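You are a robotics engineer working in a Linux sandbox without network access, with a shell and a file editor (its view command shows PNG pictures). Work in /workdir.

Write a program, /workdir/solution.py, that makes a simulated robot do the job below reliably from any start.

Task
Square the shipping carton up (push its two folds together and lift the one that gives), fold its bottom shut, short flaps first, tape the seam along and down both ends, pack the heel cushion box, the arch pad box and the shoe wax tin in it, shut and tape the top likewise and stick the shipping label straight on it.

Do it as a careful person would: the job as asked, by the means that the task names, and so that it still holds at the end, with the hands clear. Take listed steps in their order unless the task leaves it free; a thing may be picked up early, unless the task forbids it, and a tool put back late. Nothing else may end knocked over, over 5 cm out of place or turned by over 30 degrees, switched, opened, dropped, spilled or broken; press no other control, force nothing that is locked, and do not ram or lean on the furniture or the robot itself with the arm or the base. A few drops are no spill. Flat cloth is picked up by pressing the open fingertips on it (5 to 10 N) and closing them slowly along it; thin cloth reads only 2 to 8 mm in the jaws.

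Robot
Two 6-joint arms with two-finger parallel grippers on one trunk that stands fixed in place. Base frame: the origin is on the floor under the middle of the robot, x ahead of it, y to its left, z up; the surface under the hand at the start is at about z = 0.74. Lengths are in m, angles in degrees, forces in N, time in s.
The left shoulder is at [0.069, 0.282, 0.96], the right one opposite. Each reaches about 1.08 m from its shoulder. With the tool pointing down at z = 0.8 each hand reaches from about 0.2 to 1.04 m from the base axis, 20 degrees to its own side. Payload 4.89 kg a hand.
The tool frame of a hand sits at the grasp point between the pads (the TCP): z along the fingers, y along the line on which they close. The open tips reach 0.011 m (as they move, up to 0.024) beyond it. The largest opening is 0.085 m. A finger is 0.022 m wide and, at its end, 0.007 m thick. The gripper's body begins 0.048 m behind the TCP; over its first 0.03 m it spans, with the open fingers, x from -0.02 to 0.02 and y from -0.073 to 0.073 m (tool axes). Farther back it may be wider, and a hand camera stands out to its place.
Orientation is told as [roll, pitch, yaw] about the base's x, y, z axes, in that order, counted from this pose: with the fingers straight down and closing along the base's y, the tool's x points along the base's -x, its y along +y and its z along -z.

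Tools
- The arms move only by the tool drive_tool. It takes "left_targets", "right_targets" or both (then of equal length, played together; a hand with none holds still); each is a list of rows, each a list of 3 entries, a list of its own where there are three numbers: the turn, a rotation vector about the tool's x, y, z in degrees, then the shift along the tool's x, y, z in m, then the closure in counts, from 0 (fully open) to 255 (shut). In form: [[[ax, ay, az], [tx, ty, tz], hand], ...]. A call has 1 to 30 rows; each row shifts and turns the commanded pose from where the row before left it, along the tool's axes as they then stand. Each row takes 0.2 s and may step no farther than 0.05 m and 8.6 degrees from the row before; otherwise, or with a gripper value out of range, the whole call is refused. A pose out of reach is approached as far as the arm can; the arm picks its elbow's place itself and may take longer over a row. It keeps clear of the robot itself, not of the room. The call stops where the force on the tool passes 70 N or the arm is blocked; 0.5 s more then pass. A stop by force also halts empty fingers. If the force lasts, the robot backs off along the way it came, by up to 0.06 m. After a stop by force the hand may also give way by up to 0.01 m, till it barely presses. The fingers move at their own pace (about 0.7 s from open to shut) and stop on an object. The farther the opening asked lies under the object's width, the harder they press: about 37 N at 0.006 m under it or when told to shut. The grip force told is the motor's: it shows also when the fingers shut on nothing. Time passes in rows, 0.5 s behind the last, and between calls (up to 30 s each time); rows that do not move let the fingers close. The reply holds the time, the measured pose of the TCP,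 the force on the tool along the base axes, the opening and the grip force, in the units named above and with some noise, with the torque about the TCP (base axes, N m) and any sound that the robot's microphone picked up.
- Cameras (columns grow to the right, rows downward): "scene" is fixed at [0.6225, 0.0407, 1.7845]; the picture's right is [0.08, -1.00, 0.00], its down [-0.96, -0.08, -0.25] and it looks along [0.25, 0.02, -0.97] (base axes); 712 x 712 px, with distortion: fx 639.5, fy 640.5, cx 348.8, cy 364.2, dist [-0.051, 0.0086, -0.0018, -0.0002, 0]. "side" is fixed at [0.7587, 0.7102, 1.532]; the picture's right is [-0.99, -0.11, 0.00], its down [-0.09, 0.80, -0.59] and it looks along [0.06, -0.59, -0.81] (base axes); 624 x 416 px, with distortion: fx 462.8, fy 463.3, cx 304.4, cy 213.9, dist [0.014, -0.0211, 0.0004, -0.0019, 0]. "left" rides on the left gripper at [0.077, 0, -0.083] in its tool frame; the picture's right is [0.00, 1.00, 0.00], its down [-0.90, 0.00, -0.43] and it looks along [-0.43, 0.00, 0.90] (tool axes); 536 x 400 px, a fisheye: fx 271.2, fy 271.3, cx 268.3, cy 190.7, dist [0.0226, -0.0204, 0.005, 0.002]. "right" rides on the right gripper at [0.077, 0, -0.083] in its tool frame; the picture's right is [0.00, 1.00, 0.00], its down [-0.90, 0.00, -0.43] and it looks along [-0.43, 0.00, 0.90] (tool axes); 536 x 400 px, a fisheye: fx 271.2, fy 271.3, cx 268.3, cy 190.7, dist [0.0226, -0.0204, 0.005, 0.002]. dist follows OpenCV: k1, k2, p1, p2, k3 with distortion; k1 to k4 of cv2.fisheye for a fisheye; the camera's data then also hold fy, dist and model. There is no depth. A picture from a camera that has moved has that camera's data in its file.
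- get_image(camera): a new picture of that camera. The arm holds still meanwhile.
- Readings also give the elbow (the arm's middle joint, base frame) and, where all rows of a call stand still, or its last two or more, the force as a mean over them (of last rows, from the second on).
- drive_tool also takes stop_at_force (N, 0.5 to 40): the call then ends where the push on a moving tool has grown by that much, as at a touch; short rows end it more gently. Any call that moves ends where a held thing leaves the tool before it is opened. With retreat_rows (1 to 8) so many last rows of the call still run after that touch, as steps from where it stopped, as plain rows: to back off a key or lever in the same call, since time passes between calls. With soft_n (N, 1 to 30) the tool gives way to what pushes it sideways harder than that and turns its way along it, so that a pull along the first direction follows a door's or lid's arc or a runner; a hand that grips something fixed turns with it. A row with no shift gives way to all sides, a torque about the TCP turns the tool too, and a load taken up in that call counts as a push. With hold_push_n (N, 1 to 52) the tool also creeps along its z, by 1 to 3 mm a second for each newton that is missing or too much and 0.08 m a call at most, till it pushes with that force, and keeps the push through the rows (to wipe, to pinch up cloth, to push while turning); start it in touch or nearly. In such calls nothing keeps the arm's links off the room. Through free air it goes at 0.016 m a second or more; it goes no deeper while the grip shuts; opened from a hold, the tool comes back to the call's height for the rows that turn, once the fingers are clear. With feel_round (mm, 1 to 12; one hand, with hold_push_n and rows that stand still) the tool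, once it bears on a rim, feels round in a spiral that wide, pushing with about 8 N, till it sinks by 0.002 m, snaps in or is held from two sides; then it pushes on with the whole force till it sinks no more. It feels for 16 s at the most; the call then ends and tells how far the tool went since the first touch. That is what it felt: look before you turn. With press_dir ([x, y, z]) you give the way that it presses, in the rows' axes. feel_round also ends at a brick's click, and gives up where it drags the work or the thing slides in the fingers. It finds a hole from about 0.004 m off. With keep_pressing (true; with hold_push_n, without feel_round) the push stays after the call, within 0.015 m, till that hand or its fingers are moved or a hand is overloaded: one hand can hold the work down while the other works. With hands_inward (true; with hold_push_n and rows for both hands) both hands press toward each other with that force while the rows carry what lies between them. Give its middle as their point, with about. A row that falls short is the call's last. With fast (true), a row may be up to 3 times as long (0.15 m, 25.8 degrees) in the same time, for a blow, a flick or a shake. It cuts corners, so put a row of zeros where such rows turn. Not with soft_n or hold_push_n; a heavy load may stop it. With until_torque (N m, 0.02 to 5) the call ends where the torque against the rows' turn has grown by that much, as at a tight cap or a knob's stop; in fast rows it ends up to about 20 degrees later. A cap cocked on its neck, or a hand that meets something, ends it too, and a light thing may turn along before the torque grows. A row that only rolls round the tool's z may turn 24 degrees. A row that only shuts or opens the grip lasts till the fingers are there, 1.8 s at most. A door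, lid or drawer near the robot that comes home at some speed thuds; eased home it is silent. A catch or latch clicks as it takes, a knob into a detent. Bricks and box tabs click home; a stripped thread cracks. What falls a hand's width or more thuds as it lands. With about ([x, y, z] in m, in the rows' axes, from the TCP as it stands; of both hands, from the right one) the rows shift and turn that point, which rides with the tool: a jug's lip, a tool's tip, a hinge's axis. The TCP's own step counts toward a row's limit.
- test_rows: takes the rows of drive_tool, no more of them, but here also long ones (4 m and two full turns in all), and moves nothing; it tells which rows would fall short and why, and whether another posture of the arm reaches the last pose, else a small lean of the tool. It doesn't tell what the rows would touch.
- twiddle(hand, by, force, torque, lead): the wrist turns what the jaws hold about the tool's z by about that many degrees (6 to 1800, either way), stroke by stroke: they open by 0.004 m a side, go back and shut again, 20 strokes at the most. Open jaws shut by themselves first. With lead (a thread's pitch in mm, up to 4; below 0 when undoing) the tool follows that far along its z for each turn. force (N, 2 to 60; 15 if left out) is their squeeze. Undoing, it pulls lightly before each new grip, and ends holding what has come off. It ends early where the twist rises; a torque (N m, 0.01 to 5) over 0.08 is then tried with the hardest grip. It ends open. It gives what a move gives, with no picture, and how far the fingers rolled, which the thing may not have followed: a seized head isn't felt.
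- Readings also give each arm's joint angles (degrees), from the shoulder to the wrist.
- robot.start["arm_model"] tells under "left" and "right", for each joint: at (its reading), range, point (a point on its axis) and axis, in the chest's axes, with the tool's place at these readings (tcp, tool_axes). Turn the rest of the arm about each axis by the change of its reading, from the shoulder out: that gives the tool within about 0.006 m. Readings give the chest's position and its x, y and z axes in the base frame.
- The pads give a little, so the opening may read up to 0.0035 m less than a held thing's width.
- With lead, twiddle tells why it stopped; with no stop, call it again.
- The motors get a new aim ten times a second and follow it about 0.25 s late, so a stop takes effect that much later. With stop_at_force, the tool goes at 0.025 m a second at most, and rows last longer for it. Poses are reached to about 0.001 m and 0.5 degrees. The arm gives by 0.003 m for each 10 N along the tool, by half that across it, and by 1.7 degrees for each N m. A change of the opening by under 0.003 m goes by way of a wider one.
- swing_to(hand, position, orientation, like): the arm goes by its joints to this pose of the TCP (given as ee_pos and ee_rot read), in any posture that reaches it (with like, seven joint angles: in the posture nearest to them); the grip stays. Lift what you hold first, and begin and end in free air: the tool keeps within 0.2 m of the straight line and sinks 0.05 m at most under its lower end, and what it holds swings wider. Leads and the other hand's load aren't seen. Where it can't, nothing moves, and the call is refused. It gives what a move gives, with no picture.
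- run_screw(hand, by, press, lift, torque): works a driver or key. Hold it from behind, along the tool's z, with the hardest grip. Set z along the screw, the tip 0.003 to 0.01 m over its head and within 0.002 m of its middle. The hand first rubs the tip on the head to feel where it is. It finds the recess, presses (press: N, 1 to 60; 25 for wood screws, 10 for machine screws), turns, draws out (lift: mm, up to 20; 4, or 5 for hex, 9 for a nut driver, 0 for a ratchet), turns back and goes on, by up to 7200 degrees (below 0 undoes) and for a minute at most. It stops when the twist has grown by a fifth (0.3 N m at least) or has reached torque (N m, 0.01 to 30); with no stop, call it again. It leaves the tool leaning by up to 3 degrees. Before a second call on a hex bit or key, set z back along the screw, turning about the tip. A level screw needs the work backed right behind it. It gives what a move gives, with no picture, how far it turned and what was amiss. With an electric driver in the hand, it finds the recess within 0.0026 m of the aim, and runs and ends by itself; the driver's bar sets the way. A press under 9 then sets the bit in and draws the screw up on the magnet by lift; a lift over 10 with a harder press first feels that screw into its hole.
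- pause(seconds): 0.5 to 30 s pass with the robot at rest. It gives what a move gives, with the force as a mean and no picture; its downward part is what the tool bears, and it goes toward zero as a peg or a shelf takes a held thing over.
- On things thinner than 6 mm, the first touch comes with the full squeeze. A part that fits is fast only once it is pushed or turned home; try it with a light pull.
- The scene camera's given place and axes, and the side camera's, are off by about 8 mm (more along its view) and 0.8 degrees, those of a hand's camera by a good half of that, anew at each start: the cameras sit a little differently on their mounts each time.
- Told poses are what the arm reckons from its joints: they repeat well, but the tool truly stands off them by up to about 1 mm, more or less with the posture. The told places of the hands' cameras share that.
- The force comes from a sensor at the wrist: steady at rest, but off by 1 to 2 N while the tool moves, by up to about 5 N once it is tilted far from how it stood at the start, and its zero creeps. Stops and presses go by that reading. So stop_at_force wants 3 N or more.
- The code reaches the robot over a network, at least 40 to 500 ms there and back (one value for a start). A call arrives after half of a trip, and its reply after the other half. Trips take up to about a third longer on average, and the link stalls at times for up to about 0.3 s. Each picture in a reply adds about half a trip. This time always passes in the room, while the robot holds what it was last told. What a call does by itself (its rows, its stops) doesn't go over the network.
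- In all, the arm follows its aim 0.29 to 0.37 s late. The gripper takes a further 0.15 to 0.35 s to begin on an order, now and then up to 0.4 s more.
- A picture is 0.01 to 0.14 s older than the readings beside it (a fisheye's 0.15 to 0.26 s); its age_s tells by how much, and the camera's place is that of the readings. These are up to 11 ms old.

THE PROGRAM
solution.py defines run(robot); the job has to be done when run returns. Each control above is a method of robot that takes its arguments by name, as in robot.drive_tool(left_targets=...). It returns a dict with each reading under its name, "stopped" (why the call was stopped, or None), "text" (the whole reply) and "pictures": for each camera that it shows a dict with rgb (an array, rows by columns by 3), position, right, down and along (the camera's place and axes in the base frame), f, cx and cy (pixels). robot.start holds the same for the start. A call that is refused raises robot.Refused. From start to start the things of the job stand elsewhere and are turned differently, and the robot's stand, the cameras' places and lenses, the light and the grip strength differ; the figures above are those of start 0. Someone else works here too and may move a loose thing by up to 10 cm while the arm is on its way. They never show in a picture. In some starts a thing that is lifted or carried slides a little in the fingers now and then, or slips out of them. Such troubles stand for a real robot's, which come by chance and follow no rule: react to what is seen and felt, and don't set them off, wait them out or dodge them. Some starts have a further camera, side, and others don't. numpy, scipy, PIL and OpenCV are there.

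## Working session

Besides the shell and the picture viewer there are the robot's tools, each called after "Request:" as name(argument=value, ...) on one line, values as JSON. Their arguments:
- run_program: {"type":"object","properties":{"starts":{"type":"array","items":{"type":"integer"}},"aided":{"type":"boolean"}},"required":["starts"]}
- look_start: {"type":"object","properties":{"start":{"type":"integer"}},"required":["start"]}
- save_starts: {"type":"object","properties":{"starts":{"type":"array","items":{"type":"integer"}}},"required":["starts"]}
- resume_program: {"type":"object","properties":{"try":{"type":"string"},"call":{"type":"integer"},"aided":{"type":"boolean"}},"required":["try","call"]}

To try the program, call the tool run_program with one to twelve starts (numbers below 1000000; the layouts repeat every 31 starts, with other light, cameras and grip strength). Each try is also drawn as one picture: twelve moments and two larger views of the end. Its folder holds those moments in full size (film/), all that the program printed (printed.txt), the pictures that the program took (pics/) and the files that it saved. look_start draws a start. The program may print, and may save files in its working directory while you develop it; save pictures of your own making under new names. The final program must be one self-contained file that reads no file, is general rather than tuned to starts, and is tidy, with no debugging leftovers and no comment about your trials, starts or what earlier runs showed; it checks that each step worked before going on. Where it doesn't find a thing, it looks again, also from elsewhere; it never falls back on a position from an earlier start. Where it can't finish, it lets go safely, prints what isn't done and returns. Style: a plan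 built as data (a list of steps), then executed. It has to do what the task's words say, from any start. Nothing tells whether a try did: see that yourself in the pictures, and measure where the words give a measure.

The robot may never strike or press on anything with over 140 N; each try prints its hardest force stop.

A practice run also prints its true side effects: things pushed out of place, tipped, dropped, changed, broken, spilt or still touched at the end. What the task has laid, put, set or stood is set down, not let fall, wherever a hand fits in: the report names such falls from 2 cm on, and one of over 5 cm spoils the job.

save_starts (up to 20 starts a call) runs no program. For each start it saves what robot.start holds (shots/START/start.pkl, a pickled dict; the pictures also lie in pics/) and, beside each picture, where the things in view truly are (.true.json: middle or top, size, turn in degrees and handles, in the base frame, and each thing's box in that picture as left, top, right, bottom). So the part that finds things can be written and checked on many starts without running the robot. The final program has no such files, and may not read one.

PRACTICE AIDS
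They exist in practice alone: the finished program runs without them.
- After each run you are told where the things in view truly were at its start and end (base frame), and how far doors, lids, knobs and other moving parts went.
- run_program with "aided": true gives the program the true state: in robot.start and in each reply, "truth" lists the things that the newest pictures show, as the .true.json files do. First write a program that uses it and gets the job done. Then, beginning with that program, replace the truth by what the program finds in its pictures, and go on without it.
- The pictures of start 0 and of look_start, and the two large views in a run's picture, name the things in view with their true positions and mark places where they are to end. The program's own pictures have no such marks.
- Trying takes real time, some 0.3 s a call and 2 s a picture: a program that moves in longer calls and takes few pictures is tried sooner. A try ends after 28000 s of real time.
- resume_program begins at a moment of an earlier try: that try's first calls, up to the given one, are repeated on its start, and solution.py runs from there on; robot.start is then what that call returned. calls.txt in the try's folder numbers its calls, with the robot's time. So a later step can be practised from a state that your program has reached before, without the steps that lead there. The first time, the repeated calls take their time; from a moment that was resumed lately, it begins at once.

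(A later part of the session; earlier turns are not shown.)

```bash
cd /workdir && cat dev/scene.py dev/dbg.py; cat tools/dd.py; cat dev/e13.py; cat tools/res.py
```

```text
# ------------------------------------------------------------------ looking

CAMERA_AT = vec(0.077, 0, -0.083)
BENCH = Blocks([block(vec(1.1, 0, TABLE - 0.1), (1.05, 3, 0.2))])
UNSEEN_THINGS = Blocks([block(vec(1.1, 0, TABLE), (1.05, 3, 0.3))])
WHOLE_BENCH = vec(0.8, 0, TABLE), (0.24, 0.6)
AZIMUTHS = {'left': (150, 110, 185, 80), 'right': (235, 265, 200, 290)}


def camera_pose(eye, target, o=OPEN):
    """The pose in which a hand's camera looks from eye at target, past the fingers."""
    z = unit(target - eye)
    R = frame(z, -z * (1, 1, 0)) @ rot(Y, 19)
    return Pose(eye - R @ CAMERA_AT, R, o)


def back_of_bench(x, y):
    """What the arms keep out of: the instruction card and the stand, behind x and to the right of y."""
    return Blocks([block(vec(x + 0.2, y - 1, 0.9), (0.4, 2, 0.32)), block(vec(1.35, 0, 0.9), (0.4, 3, 0.32))])


class Bench:
    """The things of the job, and the looking that keeps their places up to date."""

    def __init__(self, rig):
        self.rig, self.mats = rig, {}
        self.fixes = {name: np.zeros(6) for name in CAMERA_SLACK}
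        self.carton = Carton('carton', 0.8, 0.03, 0, 2, *FLAPS_OPEN, LYING)
        self.gun = Gun('tape gun', 0, 0, 90)
        self.feeder = Feeder('label feeder', 0, 0, 0, FEEDER_HEIGHT)
        self.board = OrderBoard('order board')
        self.goods = {article.name: article for article in (
            Article('heel cushion box', (0.11, 0.052, 0.036), 'blue'),
            Article('arch pad box', (0.12, 0.046, 0.03), 'yellow'),
            Tin('shoe wax tin', (0.055, 0.055, 0.025), 'red'))}
        self.things, self.settled, self.missing, self.sightings = [], [], [], []
        self.surveyed, self.side = False, 0
        self.back = back_of_bench(1.02, 1.0)
        rig.room = {'bench': UNSEEN_THINGS, 'back': self.back}

    def map_room(self):
        self.rig.room = {thing.name: Blocks([part.corners for part in thing.parts()]) for thing in self.things}
        self.rig.room.update(bench=BENCH, back=self.back)

    def shoot(self, *cameras):
        rig = self.rig
        rig.pause()
        arms = [arm_balls(h, joints(h, rig.measured(h)), rig.opening(h)) for h in HANDS]
        loaded = np.vstack(arms + [rig.body(h) for h in HANDS])
        return [View(name, rig.robot.get_image(camera=name)['pictures'][name],
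                     np.vstack(arms) if name in HANDS else loaded, self.fixes, self.mats) for name in cameras]

    def others(self, thing):
        return [part for other in self.things if other is not thing for part in other.parts()]

    def is_packed(self, article):
        local = (article.foot() - self.carton.foot()) @ self.carton.top()[1]
        return self.carton.tipped == TOP_UP and (np.abs(local[:2]) < (LENGTH / 2, WIDTH / 2)).all()

    def floor_under(self, article):
        on_board = (np.abs((article.foot() - self.board.foot()) @ self.board.axes()) < ORDER_BOARD / 2).all()
        return 2 * BOARD if self.is_packed(article) else ORDER_BOARD[2] * (on_board or not self.surveyed)

    def locate(self, thing, views, rigid=False, region=None):
        """Fits a thing to the views, near its last place or anywhere in a region; tells whether it is there.

        A rigid fit only follows a thing of known shape, and leaves one that is out of view where it was."""
        others = self.others(thing)

        def fits(places):
            return [refine(thing, place, views, others, rigid) for place in places]

        if region:
            fit, areas = Fit(thing.place, 0, 0, 0), [(np.r_[region[0][:2], thing.place[2:]], region[1])]
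        else:
            fit, *rivals = fits([thing.place] + ([] if rigid else thing.other_shapes()))
            if rigid and fit.seen < 25:
                return True
            fit = best_fit(fit, rivals, 0.05)
            areas = [(place, (0.13, 0.13)) for place in (fit.place, *thing.elsewhere)]
        for area in areas:
            if fit.share < 0.75:
                fit = best_fit(fit, [found for found in fits(search(thing, views, *area)) if found.firmness >= 6], 0.1)
        if fit.share < thing.least_share - 0.1 * rigid or (fit.firmness < 6 and not rigid):
            return False
        thing.place, thing.elsewhere = fit.place, []
        if isinstance(thing, Article):
            thing.place[3] = self.floor_under(thing)
        return True

    def notice(self, thing, views):
        """Takes note if a thing that happens to be in view has been moved."""
        fit = refine(thing, thing.place, views, self.others(thing), rigid=True)
        if fit.seen > 40 and (fit.share < 0.6 or not thing.is_near(fit.place, 0.01, 5)):
            self.locate(thing, views)

    def viewpoints(self, target, hands, turn=0, azimuths=AZIMUTHS, away=0.26, up=0.32):
        """Poses from which the hands' cameras see a point."""
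        rig, goals = self.rig, {}
        for hand in hands:
            other = OTHER[hand]
            beside = {other: goals.get(other, rig.aim[other])} if other in goals or other not in hands else {}
            poses = [camera_pose(target + yawed(a) @ X * away * far + Z * up, target)
                     for far in (1, 0.7) for a in np.roll(azimuths[hand], -turn)]
            with suppress(Failure):
                goals[hand] = rig.choose(poses, lambda pose: [{hand: pose, **beside}])
        require(goals, 'there is no room to look from')
        return goals

    def find(self, thing):
        """Looks at a thing with the empty hands, from other sides if it isn't found; returns the views."""
        self.map_room()
        for turn in range(3):
            goals = self.viewpoints(thing.middle(), [h for h in HANDS if self.rig.load[h] is None], turn + self.side)
            self.rig.travel(goals)
            views = self.shoot('scene', *goals)
            if self.locate(thing, views) or (turn and self.locate(thing, views, region=WHOLE_BENCH)):
                for other in self.things:
                    if other is not thing and other not in self.settled + self.missing:
                        self.notice(other, views)
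                self.map_room()
                return views
        raise Failure('the %s is not to be seen' % thing.name)

    def approach(self, thing, goals, margin=0.025):
        """Brings hands to poses near a thing and makes sure that it is still there; returns the views."""
        before = thing.place.copy()
        self.rig.travel(goals, margin)
        views = self.shoot('scene', *goals)
        stayed = self.locate(thing, views, rigid=True) and thing.is_near(before, 0.012, 5)
        self.map_room()
        if not stayed:
            self.missing.append(thing)
            raise Failure('the %s is no longer where it was' % thing.name)
        return views

    def calibrate(self, views):
        """Adds views of the carton, as it stands now, to those that tell how the cameras sit."""
        model = copy(self.carton)
        self.sightings.append((model, views, self.others(self.carton)))
        calibrate(self.sightings, self.fixes)
        self.carton.place = model.place.copy()

    def survey(self):
        """Finds everything on the bench, and with the flat carton's help how the cameras sit."""
        rig, carton = self.rig, self.carton
        self.things = []
        self.fixes.update({name: np.zeros(6) for name in CAMERA_SLACK})
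        rig.travel({h: camera_pose(vec(0.55, 0.03 + 0.3 * SIDE[h], 1.2), vec(0.82, 0.03 + 0.28 * SIDE[h], TABLE))
                    for h in HANDS})
        views = self.shoot('scene', *HANDS)
        carton.place = search(carton, views, np.r_[0.8, 0.03, 0, carton.place[3:]], (0.14, 0.26), 1)[0]
        for turn in (1, 2):
            azimuths = {'left': (105, 160, 130), 'right': (200, 255, 230)}
            rig.travel(self.viewpoints(carton.foot(), HANDS, turn - 1 + self.side, azimuths, 0.24, 0.37))
            views += self.shoot(*HANDS)
        self.sightings = []
        self.calibrate(views)
        require(refine(carton, carton.place, views).share > 0.75, 'the flat carton is not to be seen')
        self.things.append(carton)
        for side, things in ((-1, [self.gun, self.feeder]), (1, self.goods.values())):
            for thing in things:
                self.seek(thing, views, (carton.foot() + Y * 0.35 * side, (0.22, 0.26)))
        self.seek(self.board, views, (np.median([article.foot() for article in self.goods.values()], axis=0), (0.06, 0.06)))
        self.back = back_of_bench(max(1.02, self.gun.place[0] + 0.07), carton.place[1] + 0.27)
        self.surveyed = True
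        self.map_room()

    def seek(self, thing, views, region):
        """Finds a thing in a region: in these views, or else from other sides."""
        hand, turn = HANDS[int(region[0][1] < 0)], 0
        while not self.locate(thing, views, region=region):
            require(turn < 3, 'the %s is not to be seen' % thing.name)
            self.rig.travel(self.viewpoints(region[0], [hand], turn, up=0.4))
            views, turn = self.shoot('scene', hand), turn + 1
        self.things.append(thing)


# ==== development harness (not part of the final program)
import sys, pickle, base64, zlib, time, traceback
from copy import deepcopy
_log = open('log.txt', 'w')
_print = print
def log(*a): _log.write(' '.join(str(v) for v in a) + '\n'); _log.flush()
def print(*a): _print(*a); log('PRINT', *a)
np.set_printoptions(precision=1, suppress=True, linewidth=200)
FALLBACK = False
RESUME = None
D = dict(n=0, truth={}, views=[], fits=[], states={})
def mm(v): return ' '.join('%.1f' % (x * 1000) for x in v)
def nn(v, f='%.1f'): return ' '.join(f % x for x in v)
def caller():
    f = sys._getframe(2); tag = ''
    while f.f_code.co_name in ('play', 'move', 'travel', 'grip', 'roll', 'approach', 'pause', 'shoot', 'find', 'bear_down', '<listcomp>', 'call', '_shoot'):
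        if f.f_code.co_name in ('travel', 'grip', 'approach', 'find'): tag += '/' + f.f_code.co_name[:2]
        f = f.f_back
    return '%s:%d%s' % (f.f_code.co_name, f.f_lineno, tag)
class Spy:
    def __init__(s, robot): s.r = robot; s.start = robot.start; s.Refused = robot.Refused
    def __getattr__(s, name):
        def call(**kw):
            who = caller(); l = getattr(s.r, name)(**kw); D['n'] += 1
            if l.get('truth'):
                for t in l['truth']: D['truth'][t['name']] = t
                D['fresh'] = {t['name'] for t in l['truth']} | D.get('fresh', set())
            if name == 'get_image': return l
            D['fresh'] = set()
            hs = [h for h in HANDS if h + '_targets' in kw]
            if name == 'pause' and kw['seconds'] < 0.6: return l
            out = '%3d %5.1f %s[%d]' % (D['n'], l['t'], who, len(kw[hs[0] + '_targets']) if hs else 0)
            for h in hs or HANDS:
                out += ' |%s %s F%s o%.1f' % (h[0], nn(np.array(l[h + '_ee_pos']) * 1000, '%.0f'), nn(l[h + '_contact_force']), l[h + '_opening'] * 1000)
            if who.startswith(('take', 'tape')) and 'right' in hs: out += ' T%s g%.0f' % (nn(l['right_ft_torque'], '%.2f'), l['right_grip_force'])
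            if l.get('stopped'): out += ' STOP ' + str(l['stopped'])[8:60]
            for ln in l['text'].split('\n'):
                if 'heard' in ln or 'reach' in ln: out += ' ' + ln[:150]
            log(out)
            return l
        return call
def true_place(th):
    T = D['truth']
    if isinstance(th, Carton):
        g = lambda n: T.get('shipping carton ' + n)
        if 'shipping carton' not in D['fresh'] or not (g('back wall') and g('left wall') and g('right wall')): return None
        mid = (np.array(T['shipping carton']['centre']) + g('back wall')['centre']) / 2
        a = np.array(g('left wall')['centre']) - g('right wall')['centre']
        end = 'bottom' if th.tipped == BOTTOM_UP else 'top'
        fl = [np.mean([(g('%s %s flap' % (s, end)) or {'now': np.nan})['now'] for s in ss]) for ss in (('left', 'right'), ('front', 'back'))] if th.is_standing() else [0, 0]
        return np.r_[mid[:2], np.degrees(np.arctan2(-a[0], a[1])), g('left wall')['now'], fl, th.tipped]
    name = {'tape gun': 'red tape gun', 'label feeder': 'shipping label', 'label': 'shipping label'}.get(th.name, th.name)
    if name not in D['fresh']: return None
    t = T[name]; c = np.array(t['centre']); y = t['yaw']
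    if isinstance(th, Gun): c = c - yawed(y) @ vec(-0.1425, 0.0515, 0)
    if isinstance(th, Label): y += 90
    if isinstance(th, Feeder) and abs(c[2] - 0.815) > 0.003: return None
    y = th.place[2] + wrap(y - th.place[2], 180 if not isinstance(th, Gun) else 360)
    if isinstance(th, Tin): y = th.place[2]
    return np.r_[c[:2], y, th.place[3:]]
def tell():
    o = []
    for n, t in D['truth'].items():
        if n not in D['fresh']: continue
        m = n.replace('shipping ', '').replace('carton ', '')
        if 'now' in t:
            if abs(t['now']) > 0.6 and 'back wall' not in m and 'right wall' not in m: o.append('%s=%.0f' % (''.join(w[0] for w in m.split()), t['now']))
        elif n == 'shipping carton': o.append('z%.0f tilt%s' % (t['centre'][2] * 1000, t.get('tilt')))
    return ' '.join(sorted(o))
_View = View.__init__
def _view_init(self, name, picture, arms, fixes, mats):
    self.index = len(D['views'])
    D['views'].append(dict(name=name, call=D['n'], picture={k: v for k, v in picture.items() if k != 'rgb'}, arms=arms.astype(np.float32), mats=dict(mats)))
    _View(self, name, picture, arms, fixes, mats)
View.__init__ = _view_init
_refine = refine
def refine(thing, place, views, others=(), *a, **k):
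    fit = _refine(thing, place, views, others, *a, **k)
    D['last'] = D.get('last', []) + [fit]
    if isinstance(thing, Held):
        D['fits'].append(dict(call=D['n'], thing=deepcopy(thing), views=[v.index for v in views], others=others, fixes=deepcopy(views[0].fixes), truth=deepcopy(D['truth'])))
        log('   HELD#%d' % (len(D['fits']) - 1), thing.name, mm(fit.place[:3]), '%.1f share %.2f firm %.0f seen %d' % (fit.place[3], fit.share, fit.firmness, fit.seen))
    return fit
_locate = Bench.locate
def locate(self, thing, views, *a, **k):
    D['last'] = []; before = thing.place.copy(); c0 = time.process_time()
    rec = dict(call=D['n'], thing=deepcopy(thing), views=[v.index for v in views], others=self.others(thing), fixes=deepcopy(self.fixes), args=(a, k))
    ok = _locate(self, thing, views, *a, **k)
    tp = true_place(thing); rec.update(true=tp, result=thing.place.copy(), ok=ok); D['fits'].append(rec)
    fit = next((f for f in D['last'] if f.place is thing.place), None) or max(D['last'], key=lambda f: f.share)
    out = '   %s#%d %s %s %s | sh %.2f fm %.0f n %d fits %d cpu %.1f' % ('loc' if ok else 'NOTFOUND', len(D['fits']) - 1, thing.name[:9], mm(thing.place[:2]), nn(thing.place[2:] * ([1, 1000] if len(thing.place) == 4 else 1)), fit.share, fit.firmness, fit.seen, len(D['last']), time.process_time() - c0)
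    bad = False
    if tp is not None:
        e = thing.place - tp; out += ' | err %s %s' % (mm(e[:2]), nn(e[2:6] if isinstance(thing, Carton) else e[2:3]))
        bad = np.linalg.norm(e[:2]) > 0.007 or abs(e[2]) > 4 or (isinstance(thing, Carton) and (abs(e[3]) > 6 or np.abs(e[4:6]).max() > 25))
        if isinstance(thing, Carton): out += ' ' + tell()
        if bad: out += ' BAD'
        if FALLBACK and (bad or (not ok and not k.get('region'))): thing.place = tp; ok = True; out += ' ->truth'
    if bad or not ok or isinstance(thing, Carton) or not any(thing is t for t in self.things) or np.linalg.norm(thing.place[:2] - before[:2]) > 0.003: log(out)
    return ok
Bench.locate = locate
_contrast = View.tape_contrast
def _tc(self, points, normal):
    c = _contrast(self, points, normal); D.setdefault('tc', []).append('%s%s' % ('|' * (self.name == 'scene'), '-' if c is None else '%.0f' % (c * 100))); return c
View.tape_contrast = _tc
_require = require
def require(condition, complaint):
    _require(condition, complaint)
_choose = Rig.choose
def choose(self, options, stations, ignore=(), enough=0.02):
    o = _choose(self, options, stations, ignore, enough)
    if not isinstance(o, Pose) and self.leeway(stations(o), ignore) < 0.02: log('      choose', o if not isinstance(o, tuple) else [v for v in o if np.isscalar(v)], '%.3f' % self.leeway(stations(o), ignore))
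    return o
Rig.choose = choose
class _P(pickle.Pickler):
    def persistent_id(s, o):
        if isinstance(o, Spy): return 'robot'
        if isinstance(o, View): return 'none'
        if isinstance(o, type) and globals().get(o.__name__) is o and o.__module__ == Job.__module__: return 'cls:' + o.__name__
        if isinstance(o, dict) and 'pictures' in o and 'left_ee_pos' in o: return 'reading'
def freeze(o):
    import io; b = io.BytesIO(); _P(b).dump(o); return b.getvalue()
def thaw(b, robot=None):
    import io
    class U(pickle.Unpickler):
        def persistent_load(s, i): return None if i == 'none' else robot if i == 'robot' else robot and robot.start if i == 'reading' else globals()[i[4:]]
    return U(io.BytesIO(b)).load()
def dump():
    b = freeze({k: D[k] for k in ('views', 'fits', 'states')}); open('dump.pkl', 'wb').write(b)
def _watched(number, step):
    def action(job, *a):
        D['states'][D['n']] = (number, freeze(job)); dump()
        log('== step', number, step.title, 'after call', D['n'], 'rss', __import__('resource').getrusage(0).ru_maxrss >> 10)
        try: return step.action(job, *a)
        except Exception as e:
            log('FAILURE', e, [(f.name, f.lineno) for f in traceback.extract_tb(e.__traceback__)][1:]); raise
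        finally:
            if D.get('tc'): log('   tape', ' '.join(D.pop('tc')))
    return step._replace(action=action)
PLAN = [_watched(i, s) for i, s in enumerate(PLAN)]
_run, _Job = run, Job.__init__
def run(robot):
    global PLAN
    spy = Spy(robot)
    if RESUME:
        D['n'], number, blob = pickle.loads(zlib.decompress(base64.b64decode(RESUME)))
        def init(self, robot):
            _Job(self, robot); self.__dict__.update(thaw(blob, spy).__dict__); self.bench.calibrate = lambda views: None
        Job.__init__ = init; PLAN = PLAN[number:]
    if globals().get('LAST_STEP'): PLAN = PLAN[:len(PLAN) - (STEPS - 1 - LAST_STEP)]
    try: _run(spy)
    except Exception: log(traceback.format_exc()); raise
    finally: dump()
STEPS = len(PLAN)
# helpers to replay the vision of a logged run: R=Run('029_start2'); R.view(i); R.fit(i)
import pickle,io,sys,glob,os,time
from copy import deepcopy
exec(compile(''.join(open('/workdir/dev/%s.py'%n).read() for n in('core','sight','scene','job')),'solution.py','exec'))
np.set_printoptions(precision=1,suppress=True,linewidth=200)
def thaw(b):
    class U(pickle.Unpickler):
        def persistent_load(s,i): return None if i in('robot','reading','none') else globals()[i[4:]]
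    return U(io.BytesIO(b)).load()
class Run:
    def __init__(s,name):
        s.name=name; s.dir='/workdir/runs/'+name; s.d=thaw(open(s.dir+'/dump.pkl','rb').read()); s.cache={}
        s.files=sorted((f for f in glob.glob(s.dir+'/pics/*.png') if '/000_' not in f),key=lambda f:int(os.path.basename(f).split('_')[0]))
        s.files=s.files[-len(s.d['views']):]; s.fits=s.d['fits']
    def index(s,call): return [i for i,v in enumerate(s.d['views']) if v['call']>=call][0]
    def rgb(s,i): return cv2.imread(s.files[i])[...,::-1].copy()
    def view(s,i,fixes):
        v=s.d['views'][i]; assert v['name'] in s.files[i],(v['name'],s.files[i])
        rgb=s.rgb(i); w=View(v['name'],dict(v['picture'],rgb=rgb),v['arms'].astype(float),fixes,dict(v['mats'])); w.rgb=rgb; return w
    def fit(s,i):
        f=s.fits[i]; return deepcopy(f['thing']),[s.view(j,f['fixes']) for j in f['views']],f['others'],f
def draw(view,parts,others=(),reach=0.004,scale=2):
    im=cv2.resize(view.rgb,None,fx=scale,fy=scale,interpolation=cv2.INTER_CUBIC).astype(np.float32)
    im*=0.6+0.4*cv2.resize(view.free,im.shape[1::-1])[...,None]; im=im.clip(0,255).astype(np.uint8)
    for m in measured_marks([view],parts,others,reach) if parts else ():
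        for p,e,f,s in zip(view.project(m.points),m.edge,m.found,m.seen):
            P=lambda q:(int((q[0]+.5)*scale*16-8),int((q[1]+.5)*scale*16-8))
            if abs(p).max()>3000: continue
            cv2.circle(im,P(p),20,(255,255,255) if f else (255,0,0) if s else (0,0,255),-1,cv2.LINE_AA,4)
            if f: cv2.circle(im,P(e),14,(255,0,255),-1,cv2.LINE_AA,4)
    return im
def montage(ims,cols,name='a'):
    h=max(i.shape[0] for i in ims); w=max(i.shape[1] for i in ims)
    ims=[np.pad(i,((0,h-i.shape[0]),(0,w-i.shape[1]),(0,0))) for i in ims]
    while len(ims)%cols: ims.append(ims[0]*0)
    cv2.imwrite(f'/workdir/v/{name}.png',np.vstack([np.hstack(ims[i:i+cols]) for i in range(0,len(ims),cols)])[...,::-1])
def around(view,im,P,half,scale=2):
    u=(view.project(P)*scale).astype(int); im=np.pad(im,((half*3,half*3),(half*3,half*3),(0,0))); u=np.clip(u,-half,np.array(im.shape[1::-1])-5*half)+half*3
    return im[u[1]-half:u[1]+half,u[0]-half:u[0]+half]
def rectify(view,origin,u,v,ur,vr,res=0.0005):
    U,V=np.meshgrid(np.arange(*ur,res),np.arange(*vr,res)); P=origin+U[...,None]*u+V[...,None]*v
    im=cv2.remap(view.rgb,view.project(P).astype(np.float32),None,cv2.INTER_CUBIC)
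    for t in np.arange(np.ceil(vr[0]*100),vr[1]*100): im[int((t/100-vr[0])/res),:8 if t%5 else 20]=(255,255,255)
    return im
def walls(R,i,which=(1,2)):
    th,views,others,f=R.fit(i); th.place=f['true'] if f['true'] is not None else f['result']; o,Q=th.top(); ims=[]
    for v,end in zip([views[k] for k in which],(1,-1)): ims.append(rectify(v,o+Q[:,0]*end*HALF_LENGTH,Q[:,1],-Z,(-0.07,0.07),(-0.02,0.125)))
    return ims+[rectify(views[which[0]],o,Q[:,1],Q[:,0],(-0.14,0.14),(-0.145,0.145),0.001)]


def run(robot):
    job = Job(robot); rig = job.rig
    rig.move({h: rig.aim[h].opened(0) for h in HANDS}, dwell=5, may_stop=True)
    g = rig.reading['right_grip_force']; print('grip', rig.reading['left_grip_force'], g)
    if g > 31: return
    rig.travel({'right': Pose(vec(0.75, -0.35, 1.05), DOWN, 0.055)})
    def truth():
        for cam in ('right', 'scene'):
            for t in robot.get_image(camera=cam)['truth']:
                if t['name'] == 'red tape gun': return t
    def look():
        rig.pause(); return truth()
    for x, lean, pitch in ((-0.185, 10, 0), (-0.173, 10, 0), (-0.176, 35, 0), (-0.185, 10, 45), (-0.173, 10, 30)):
        t = look(); Q = yawed(t['yaw']); o = np.array(t['centre']) - Q @ vec(-0.1425, 0.0515, 0); o[2] = TABLE + GUN_HEIGHT
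        G = Pose(vec(x, 0.035, 0), frame(vec(sind(lean), 0, -cosd(lean)), X), 0.0); P = G.placed(o, Q)
        def pitched(a, up=0.0):
            e = vec(0.011, 0, -GUN_HEIGHT); R = rot(Y, a)
            return G.placed(e - R @ e, R).placed(o + Z * up, Q)
        rig.move({'right': P.opened(0.055).back(0.09) + Z * 0.02}); rig.move({'right': P.opened(0.055).back(0.04)}, {'right': P.opened(0.055)}, step=0.015, stop_at_force=15)
        rig.grip(right=0.0)
        def state():
            t = look(); m = rig.measured('right'); a, B = G.inverse(); d = (np.array(t['centre']) - m.p) @ m.R - (a + B @ vec(-0.1425, 0.0515, 0))
            return '%s tilt %s' % ((d * 1000).round(1), t['tilt'])
        out = [state()]
        arc = [{'right': pitched(a)} for a in np.linspace(0, pitch, 7)]
        rig.move(*arc, {'right': pitched(pitch, 0.015)}, {'right': pitched(pitch, 0.06)}, step=0.025, may_stop=True); out.append(state())
        rig.move({'right': pitched(pitch, 0.15)}, {'right': pitched(pitch, 0.06)}, may_stop=True); rig.pause(3); out.append(state())
        rig.move(*arc[::-1], step=0.012, may_stop=True); rig.grip(right=0.055); rig.move({'right': rig.aim['right'].back(0.09)})
        print(x, lean, pitch, *out, sep=' | ')
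# res.py run_dir call [last_step]: builds solution.py that resumes from the step that began after that call
import sys,pickle,io,zlib,base64,subprocess
class U(pickle.Unpickler):
    def persistent_load(s,i): return type('C',(),{'__new__':lambda c,*a:object.__new__(c)})
d=U(open('/workdir/runs/%s/dump.pkl'%sys.argv[1],'rb')).load(); n=int(sys.argv[2]); number,blob=d['states'][n]
open('/tmp/resume.py','w').write('RESUME=%r\n'%base64.b64encode(zlib.compress(pickle.dumps((n,number,blob)))).decode()+('LAST_STEP=%s\n'%sys.argv[3] if len(sys.argv)>3 else ''))
subprocess.run(['/workdir/tools/mk.sh','dev/dbg.py','/tmp/resume.py']); print('step',number)
```

```bash
cd /workdir && for d in runs/032_*; do echo $d; cat $d/printed.txt | cut -c1-220; done; ls runs/031_start2 runs/031_start2/film; cat /tmp/ed1.py | head -20
```

```text
runs/032_start22
grip 19.1 18.5
-0.185 | 10 | 0 | [-0.  -1.2 -0.1] tilt 0 | [ 2.4 -1.3 11.5] tilt 17 | [ 1.9 -0.8 12.3] tilt 18
-0.173 | 10 | 0 | [ 1.3 -1.2  1.1] tilt 0 | [ 0.8 -0.9  2. ] tilt 0 | [ 1.  -1.1  1.6] tilt 1
-0.176 | 35 | 0 | [ 4.7 -0.5  5.4] tilt 0 | [ 4.4 -0.5  6.1] tilt 1 | [ 4.6 -0.9  6.5] tilt 1
Traceback (most recent call last):
  File "solution.py", line 1832, in run
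    rig.move({'right': pitched(pitch, 0.15)}, {'right': pitched(pitch, 0.06)}, may_stop=True); rig.pause(3); out.append(state())
    ~~~~~~~~^^^^^^^^^^^^^^^^^^^^^^^^^^^^^^^^^^^^^^^^^^^^^^^^^^^^^^^^^^^^^^^^^^^^^^^^^^^^^^^^^
  File "solution.py", line 312, in move
    return self.play({h: t[1:] + t[-1:] * dwell for h, t in tracks.items()}, **options)
           ~~~~~~~~~^^^^^^^^^^^^^^^^^^^^^^^^^^^^^^^^^^^^^^^^^^^^^^^^^^^^^^^^^^^^^^^^^^^
  File "solution.py", line 290, in play
    require(not short, 'a hand fell short of its aim')
    ~~~~~~~^^^^^^^^^^^^^^^^^^^^^^^^^^^^^^^^^^^^^^^^^^^
  File "solution.py", line 26, in require
    raise Failure(complaint)
<run_path>.Failure: a hand fell short of its aim
runs/032_start33
grip 25.0 23.9
-0.185 | 10 | 0 | [-0.2 -1.1  0.4] tilt 0 | [ 1.8 -1.4 12.6] tilt 17 | [ 2.  -1.2 12.3] tilt 17
-0.173 | 10 | 0 | [ 1.1 -1.   1.1] tilt 0 | [ 1.  -1.4  1.6] tilt 0 | [ 1.  -0.9  1. ] tilt 0
-0.176 | 35 | 0 | [ 4.8 -1.2  5. ] tilt 0 | [ 5.  -0.9  5.5] tilt 1 | [ 5.3 -1.1  5.8] tilt 1
-0.185 | 10 | 45 | [ 0.4 -1.3  1.6] tilt 0 | [ 0.6 -1.   2.3] tilt 46 | [ 0.6 -1.3  3.5] tilt 46
-0.173 | 10 | 30 | [ 0.9 -0.7  2. ] tilt 0 | [ 0.9 -1.2  2.1] tilt 30 | [ 0.5 -1.1  1.7] tilt 30
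runs/032_start34
grip 23.7 16.6
-0.185 | 10 | 0 | [ 0.1 -0.8  0.6] tilt 0 | [-0.1 -0.7  1.8] tilt 1 | [-0.1 -0.5  1.2] tilt 2
-0.173 | 10 | 0 | [ 1.3 -0.9  1.7] tilt 0 | [ 1.6 -1.   1.6] tilt 0 | [ 1.8 -1.1  1.6] tilt 0
-0.176 | 35 | 0 | [ 5.  -1.3  5.7] tilt 0 | [ 4.8 -1.2  5.6] tilt 1 | [ 4.3 -1.3  6.1] tilt 1
-0.185 | 10 | 45 | [ 0.8 -0.9  1.5] tilt 0 | [ 1.7 -1.6  3. ] tilt 46 | [ 1.4 -1.4  2.9] tilt 46
-0.173 | 10 | 30 | [ 1.1 -0.7  1.3] tilt 0 | [ 1.9 -1.4  1.2] tilt 29 | [ 1.8 -1.4  1.3] tilt 29
runs/032_start35
grip 22.7 25.1
-0.185 | 10 | 0 | [-0.3 -0.6  0.2] tilt 0 | [ 0.1 -1.   0.5] tilt 1 | [-1.  -1.3  0.5] tilt 1
-0.173 | 10 | 0 | [ 1.1 -0.6  1.5] tilt 0 | [ 1.4 -1.6  1.9] tilt 0 | [ 1.3 -1.6  1.8] tilt 0
-0.176 | 35 | 0 | [ 4.2 -1.   5.5] tilt 0 | [ 4.6 -1.3  5.7] tilt 1 | [ 4.7 -1.2  6.1] tilt 1
-0.185 | 10 | 45 | [ 1.1 -0.2  1. ] tilt 0 | [ 1.5 -1.3  1.7] tilt 46 | [ 1.2 -1.5  1.8] tilt 46
-0.173 | 10 | 30 | [ 1.1 -1.   1.6] tilt 0 | [ 1.5 -1.3  1.3] tilt 29 | [ 1.  -1.   0.9] tilt 29
runs/032_start36
grip 30.3 29.8
-0.185 | 10 | 0 | [ 0.8 -1.   0.2] tilt 0 | [-0.5 -0.5  0.6] tilt 1 | [ 0.  -0.5  0.4] tilt 0
-0.173 | 10 | 0 | [ 1.5 -0.5  1. ] tilt 0 | [ 1.6 -0.4  0.4] tilt 0 | [ 1.6 -1.2  1.2] tilt 0
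-0.176 | 35 | 0 | [5.  0.  5.2] tilt 0 | [ 4.4 -0.2  5.7] tilt 1 | [ 4.9 -0.3  6.7] tilt 1
Traceback (most recent call last):
  File "solution.py", line 1832, in run
    rig.move({'right': pitched(pitch, 0.15)}, {'right': pitched(pitch, 0.06)}, may_stop=True); rig.pause(3); out.append(state())
    ~~~~~~~~^^^^^^^^^^^^^^^^^^^^^^^^^^^^^^^^^^^^^^^^^^^^^^^^^^^^^^^^^^^^^^^^^^^^^^^^^^^^^^^^^
  File "solution.py", line 312, in move
    return self.play({h: t[1:] + t[-1:] * dwell for h, t in tracks.items()}, **options)
           ~~~~~~~~~^^^^^^^^^^^^^^^^^^^^^^^^^^^^^^^^^^^^^^^^^^^^^^^^^^^^^^^^^^^^^^^^^^^
  File "solution.py", line 290, in play
    require(not short, 'a hand fell short of its aim')
    ~~~~~~~^^^^^^^^^^^^^^^^^^^^^^^^^^^^^^^^^^^^^^^^^^^
  File "solution.py", line 26, in require
    raise Failure(complaint)
<run_path>.Failure: a hand fell short of its aim
runs/032_start37
grip 26.0 25.7
-0.185 | 10 | 0 | [ 0.3 -0.8  0.6] tilt 0 | [ 0.  -1.   0.9] tilt 0 | [ 0.4 -0.8  0.4] tilt 0
-0.173 | 10 | 0 | [ 2.3 -0.3  1.6] tilt 0 | [ 3.1 -0.6  3.7] tilt 4 | [ 3.2 -0.6  4.4] tilt 4
-0.176 | 35 | 0 | [ 4.3 -0.9  4.5] tilt 0 | [ 4.9 -1.   5.4] tilt 0 | [ 4.8 -0.1  5.2] tilt 0
-0.185 | 10 | 45 | [ 0.8 -0.7  1. ] tilt 0 | [ 0.7 -1.3  0.3] tilt 45 | [ 1.  -1.1  1.4] tilt 45
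-0.173 | 10 | 30 | [ 1.4 -1.   1.8] tilt 0 | [ 12.8  13.4 136.9] tilt 0 | [ 12.5  12.1 136.9] tilt 0
runs/032_start38
grip 32.9 33.9
runs/032_start39
grip 30.9 35.0
runs/031_start2:
calls.txt
dump.pkl
film
film.png
log.txt
pics
printed.txt
solution.py

runs/031_start2/film:
00_0s.png
01_53s.png
02_100s.png
03_159s.png
04_220s.png
05_314s.png
06_385s.png
07_438s.png
08_508s.png
09_591s.png
10_669s.png
11_713s.png
import re
def sub(path, pairs):
    s=open(path).read()
    for a,b in pairs:
        assert s.count(a)==1,(path,s.count(a),a)
        s=s.replace(a,b)
    open(path,'w').write(s)
```

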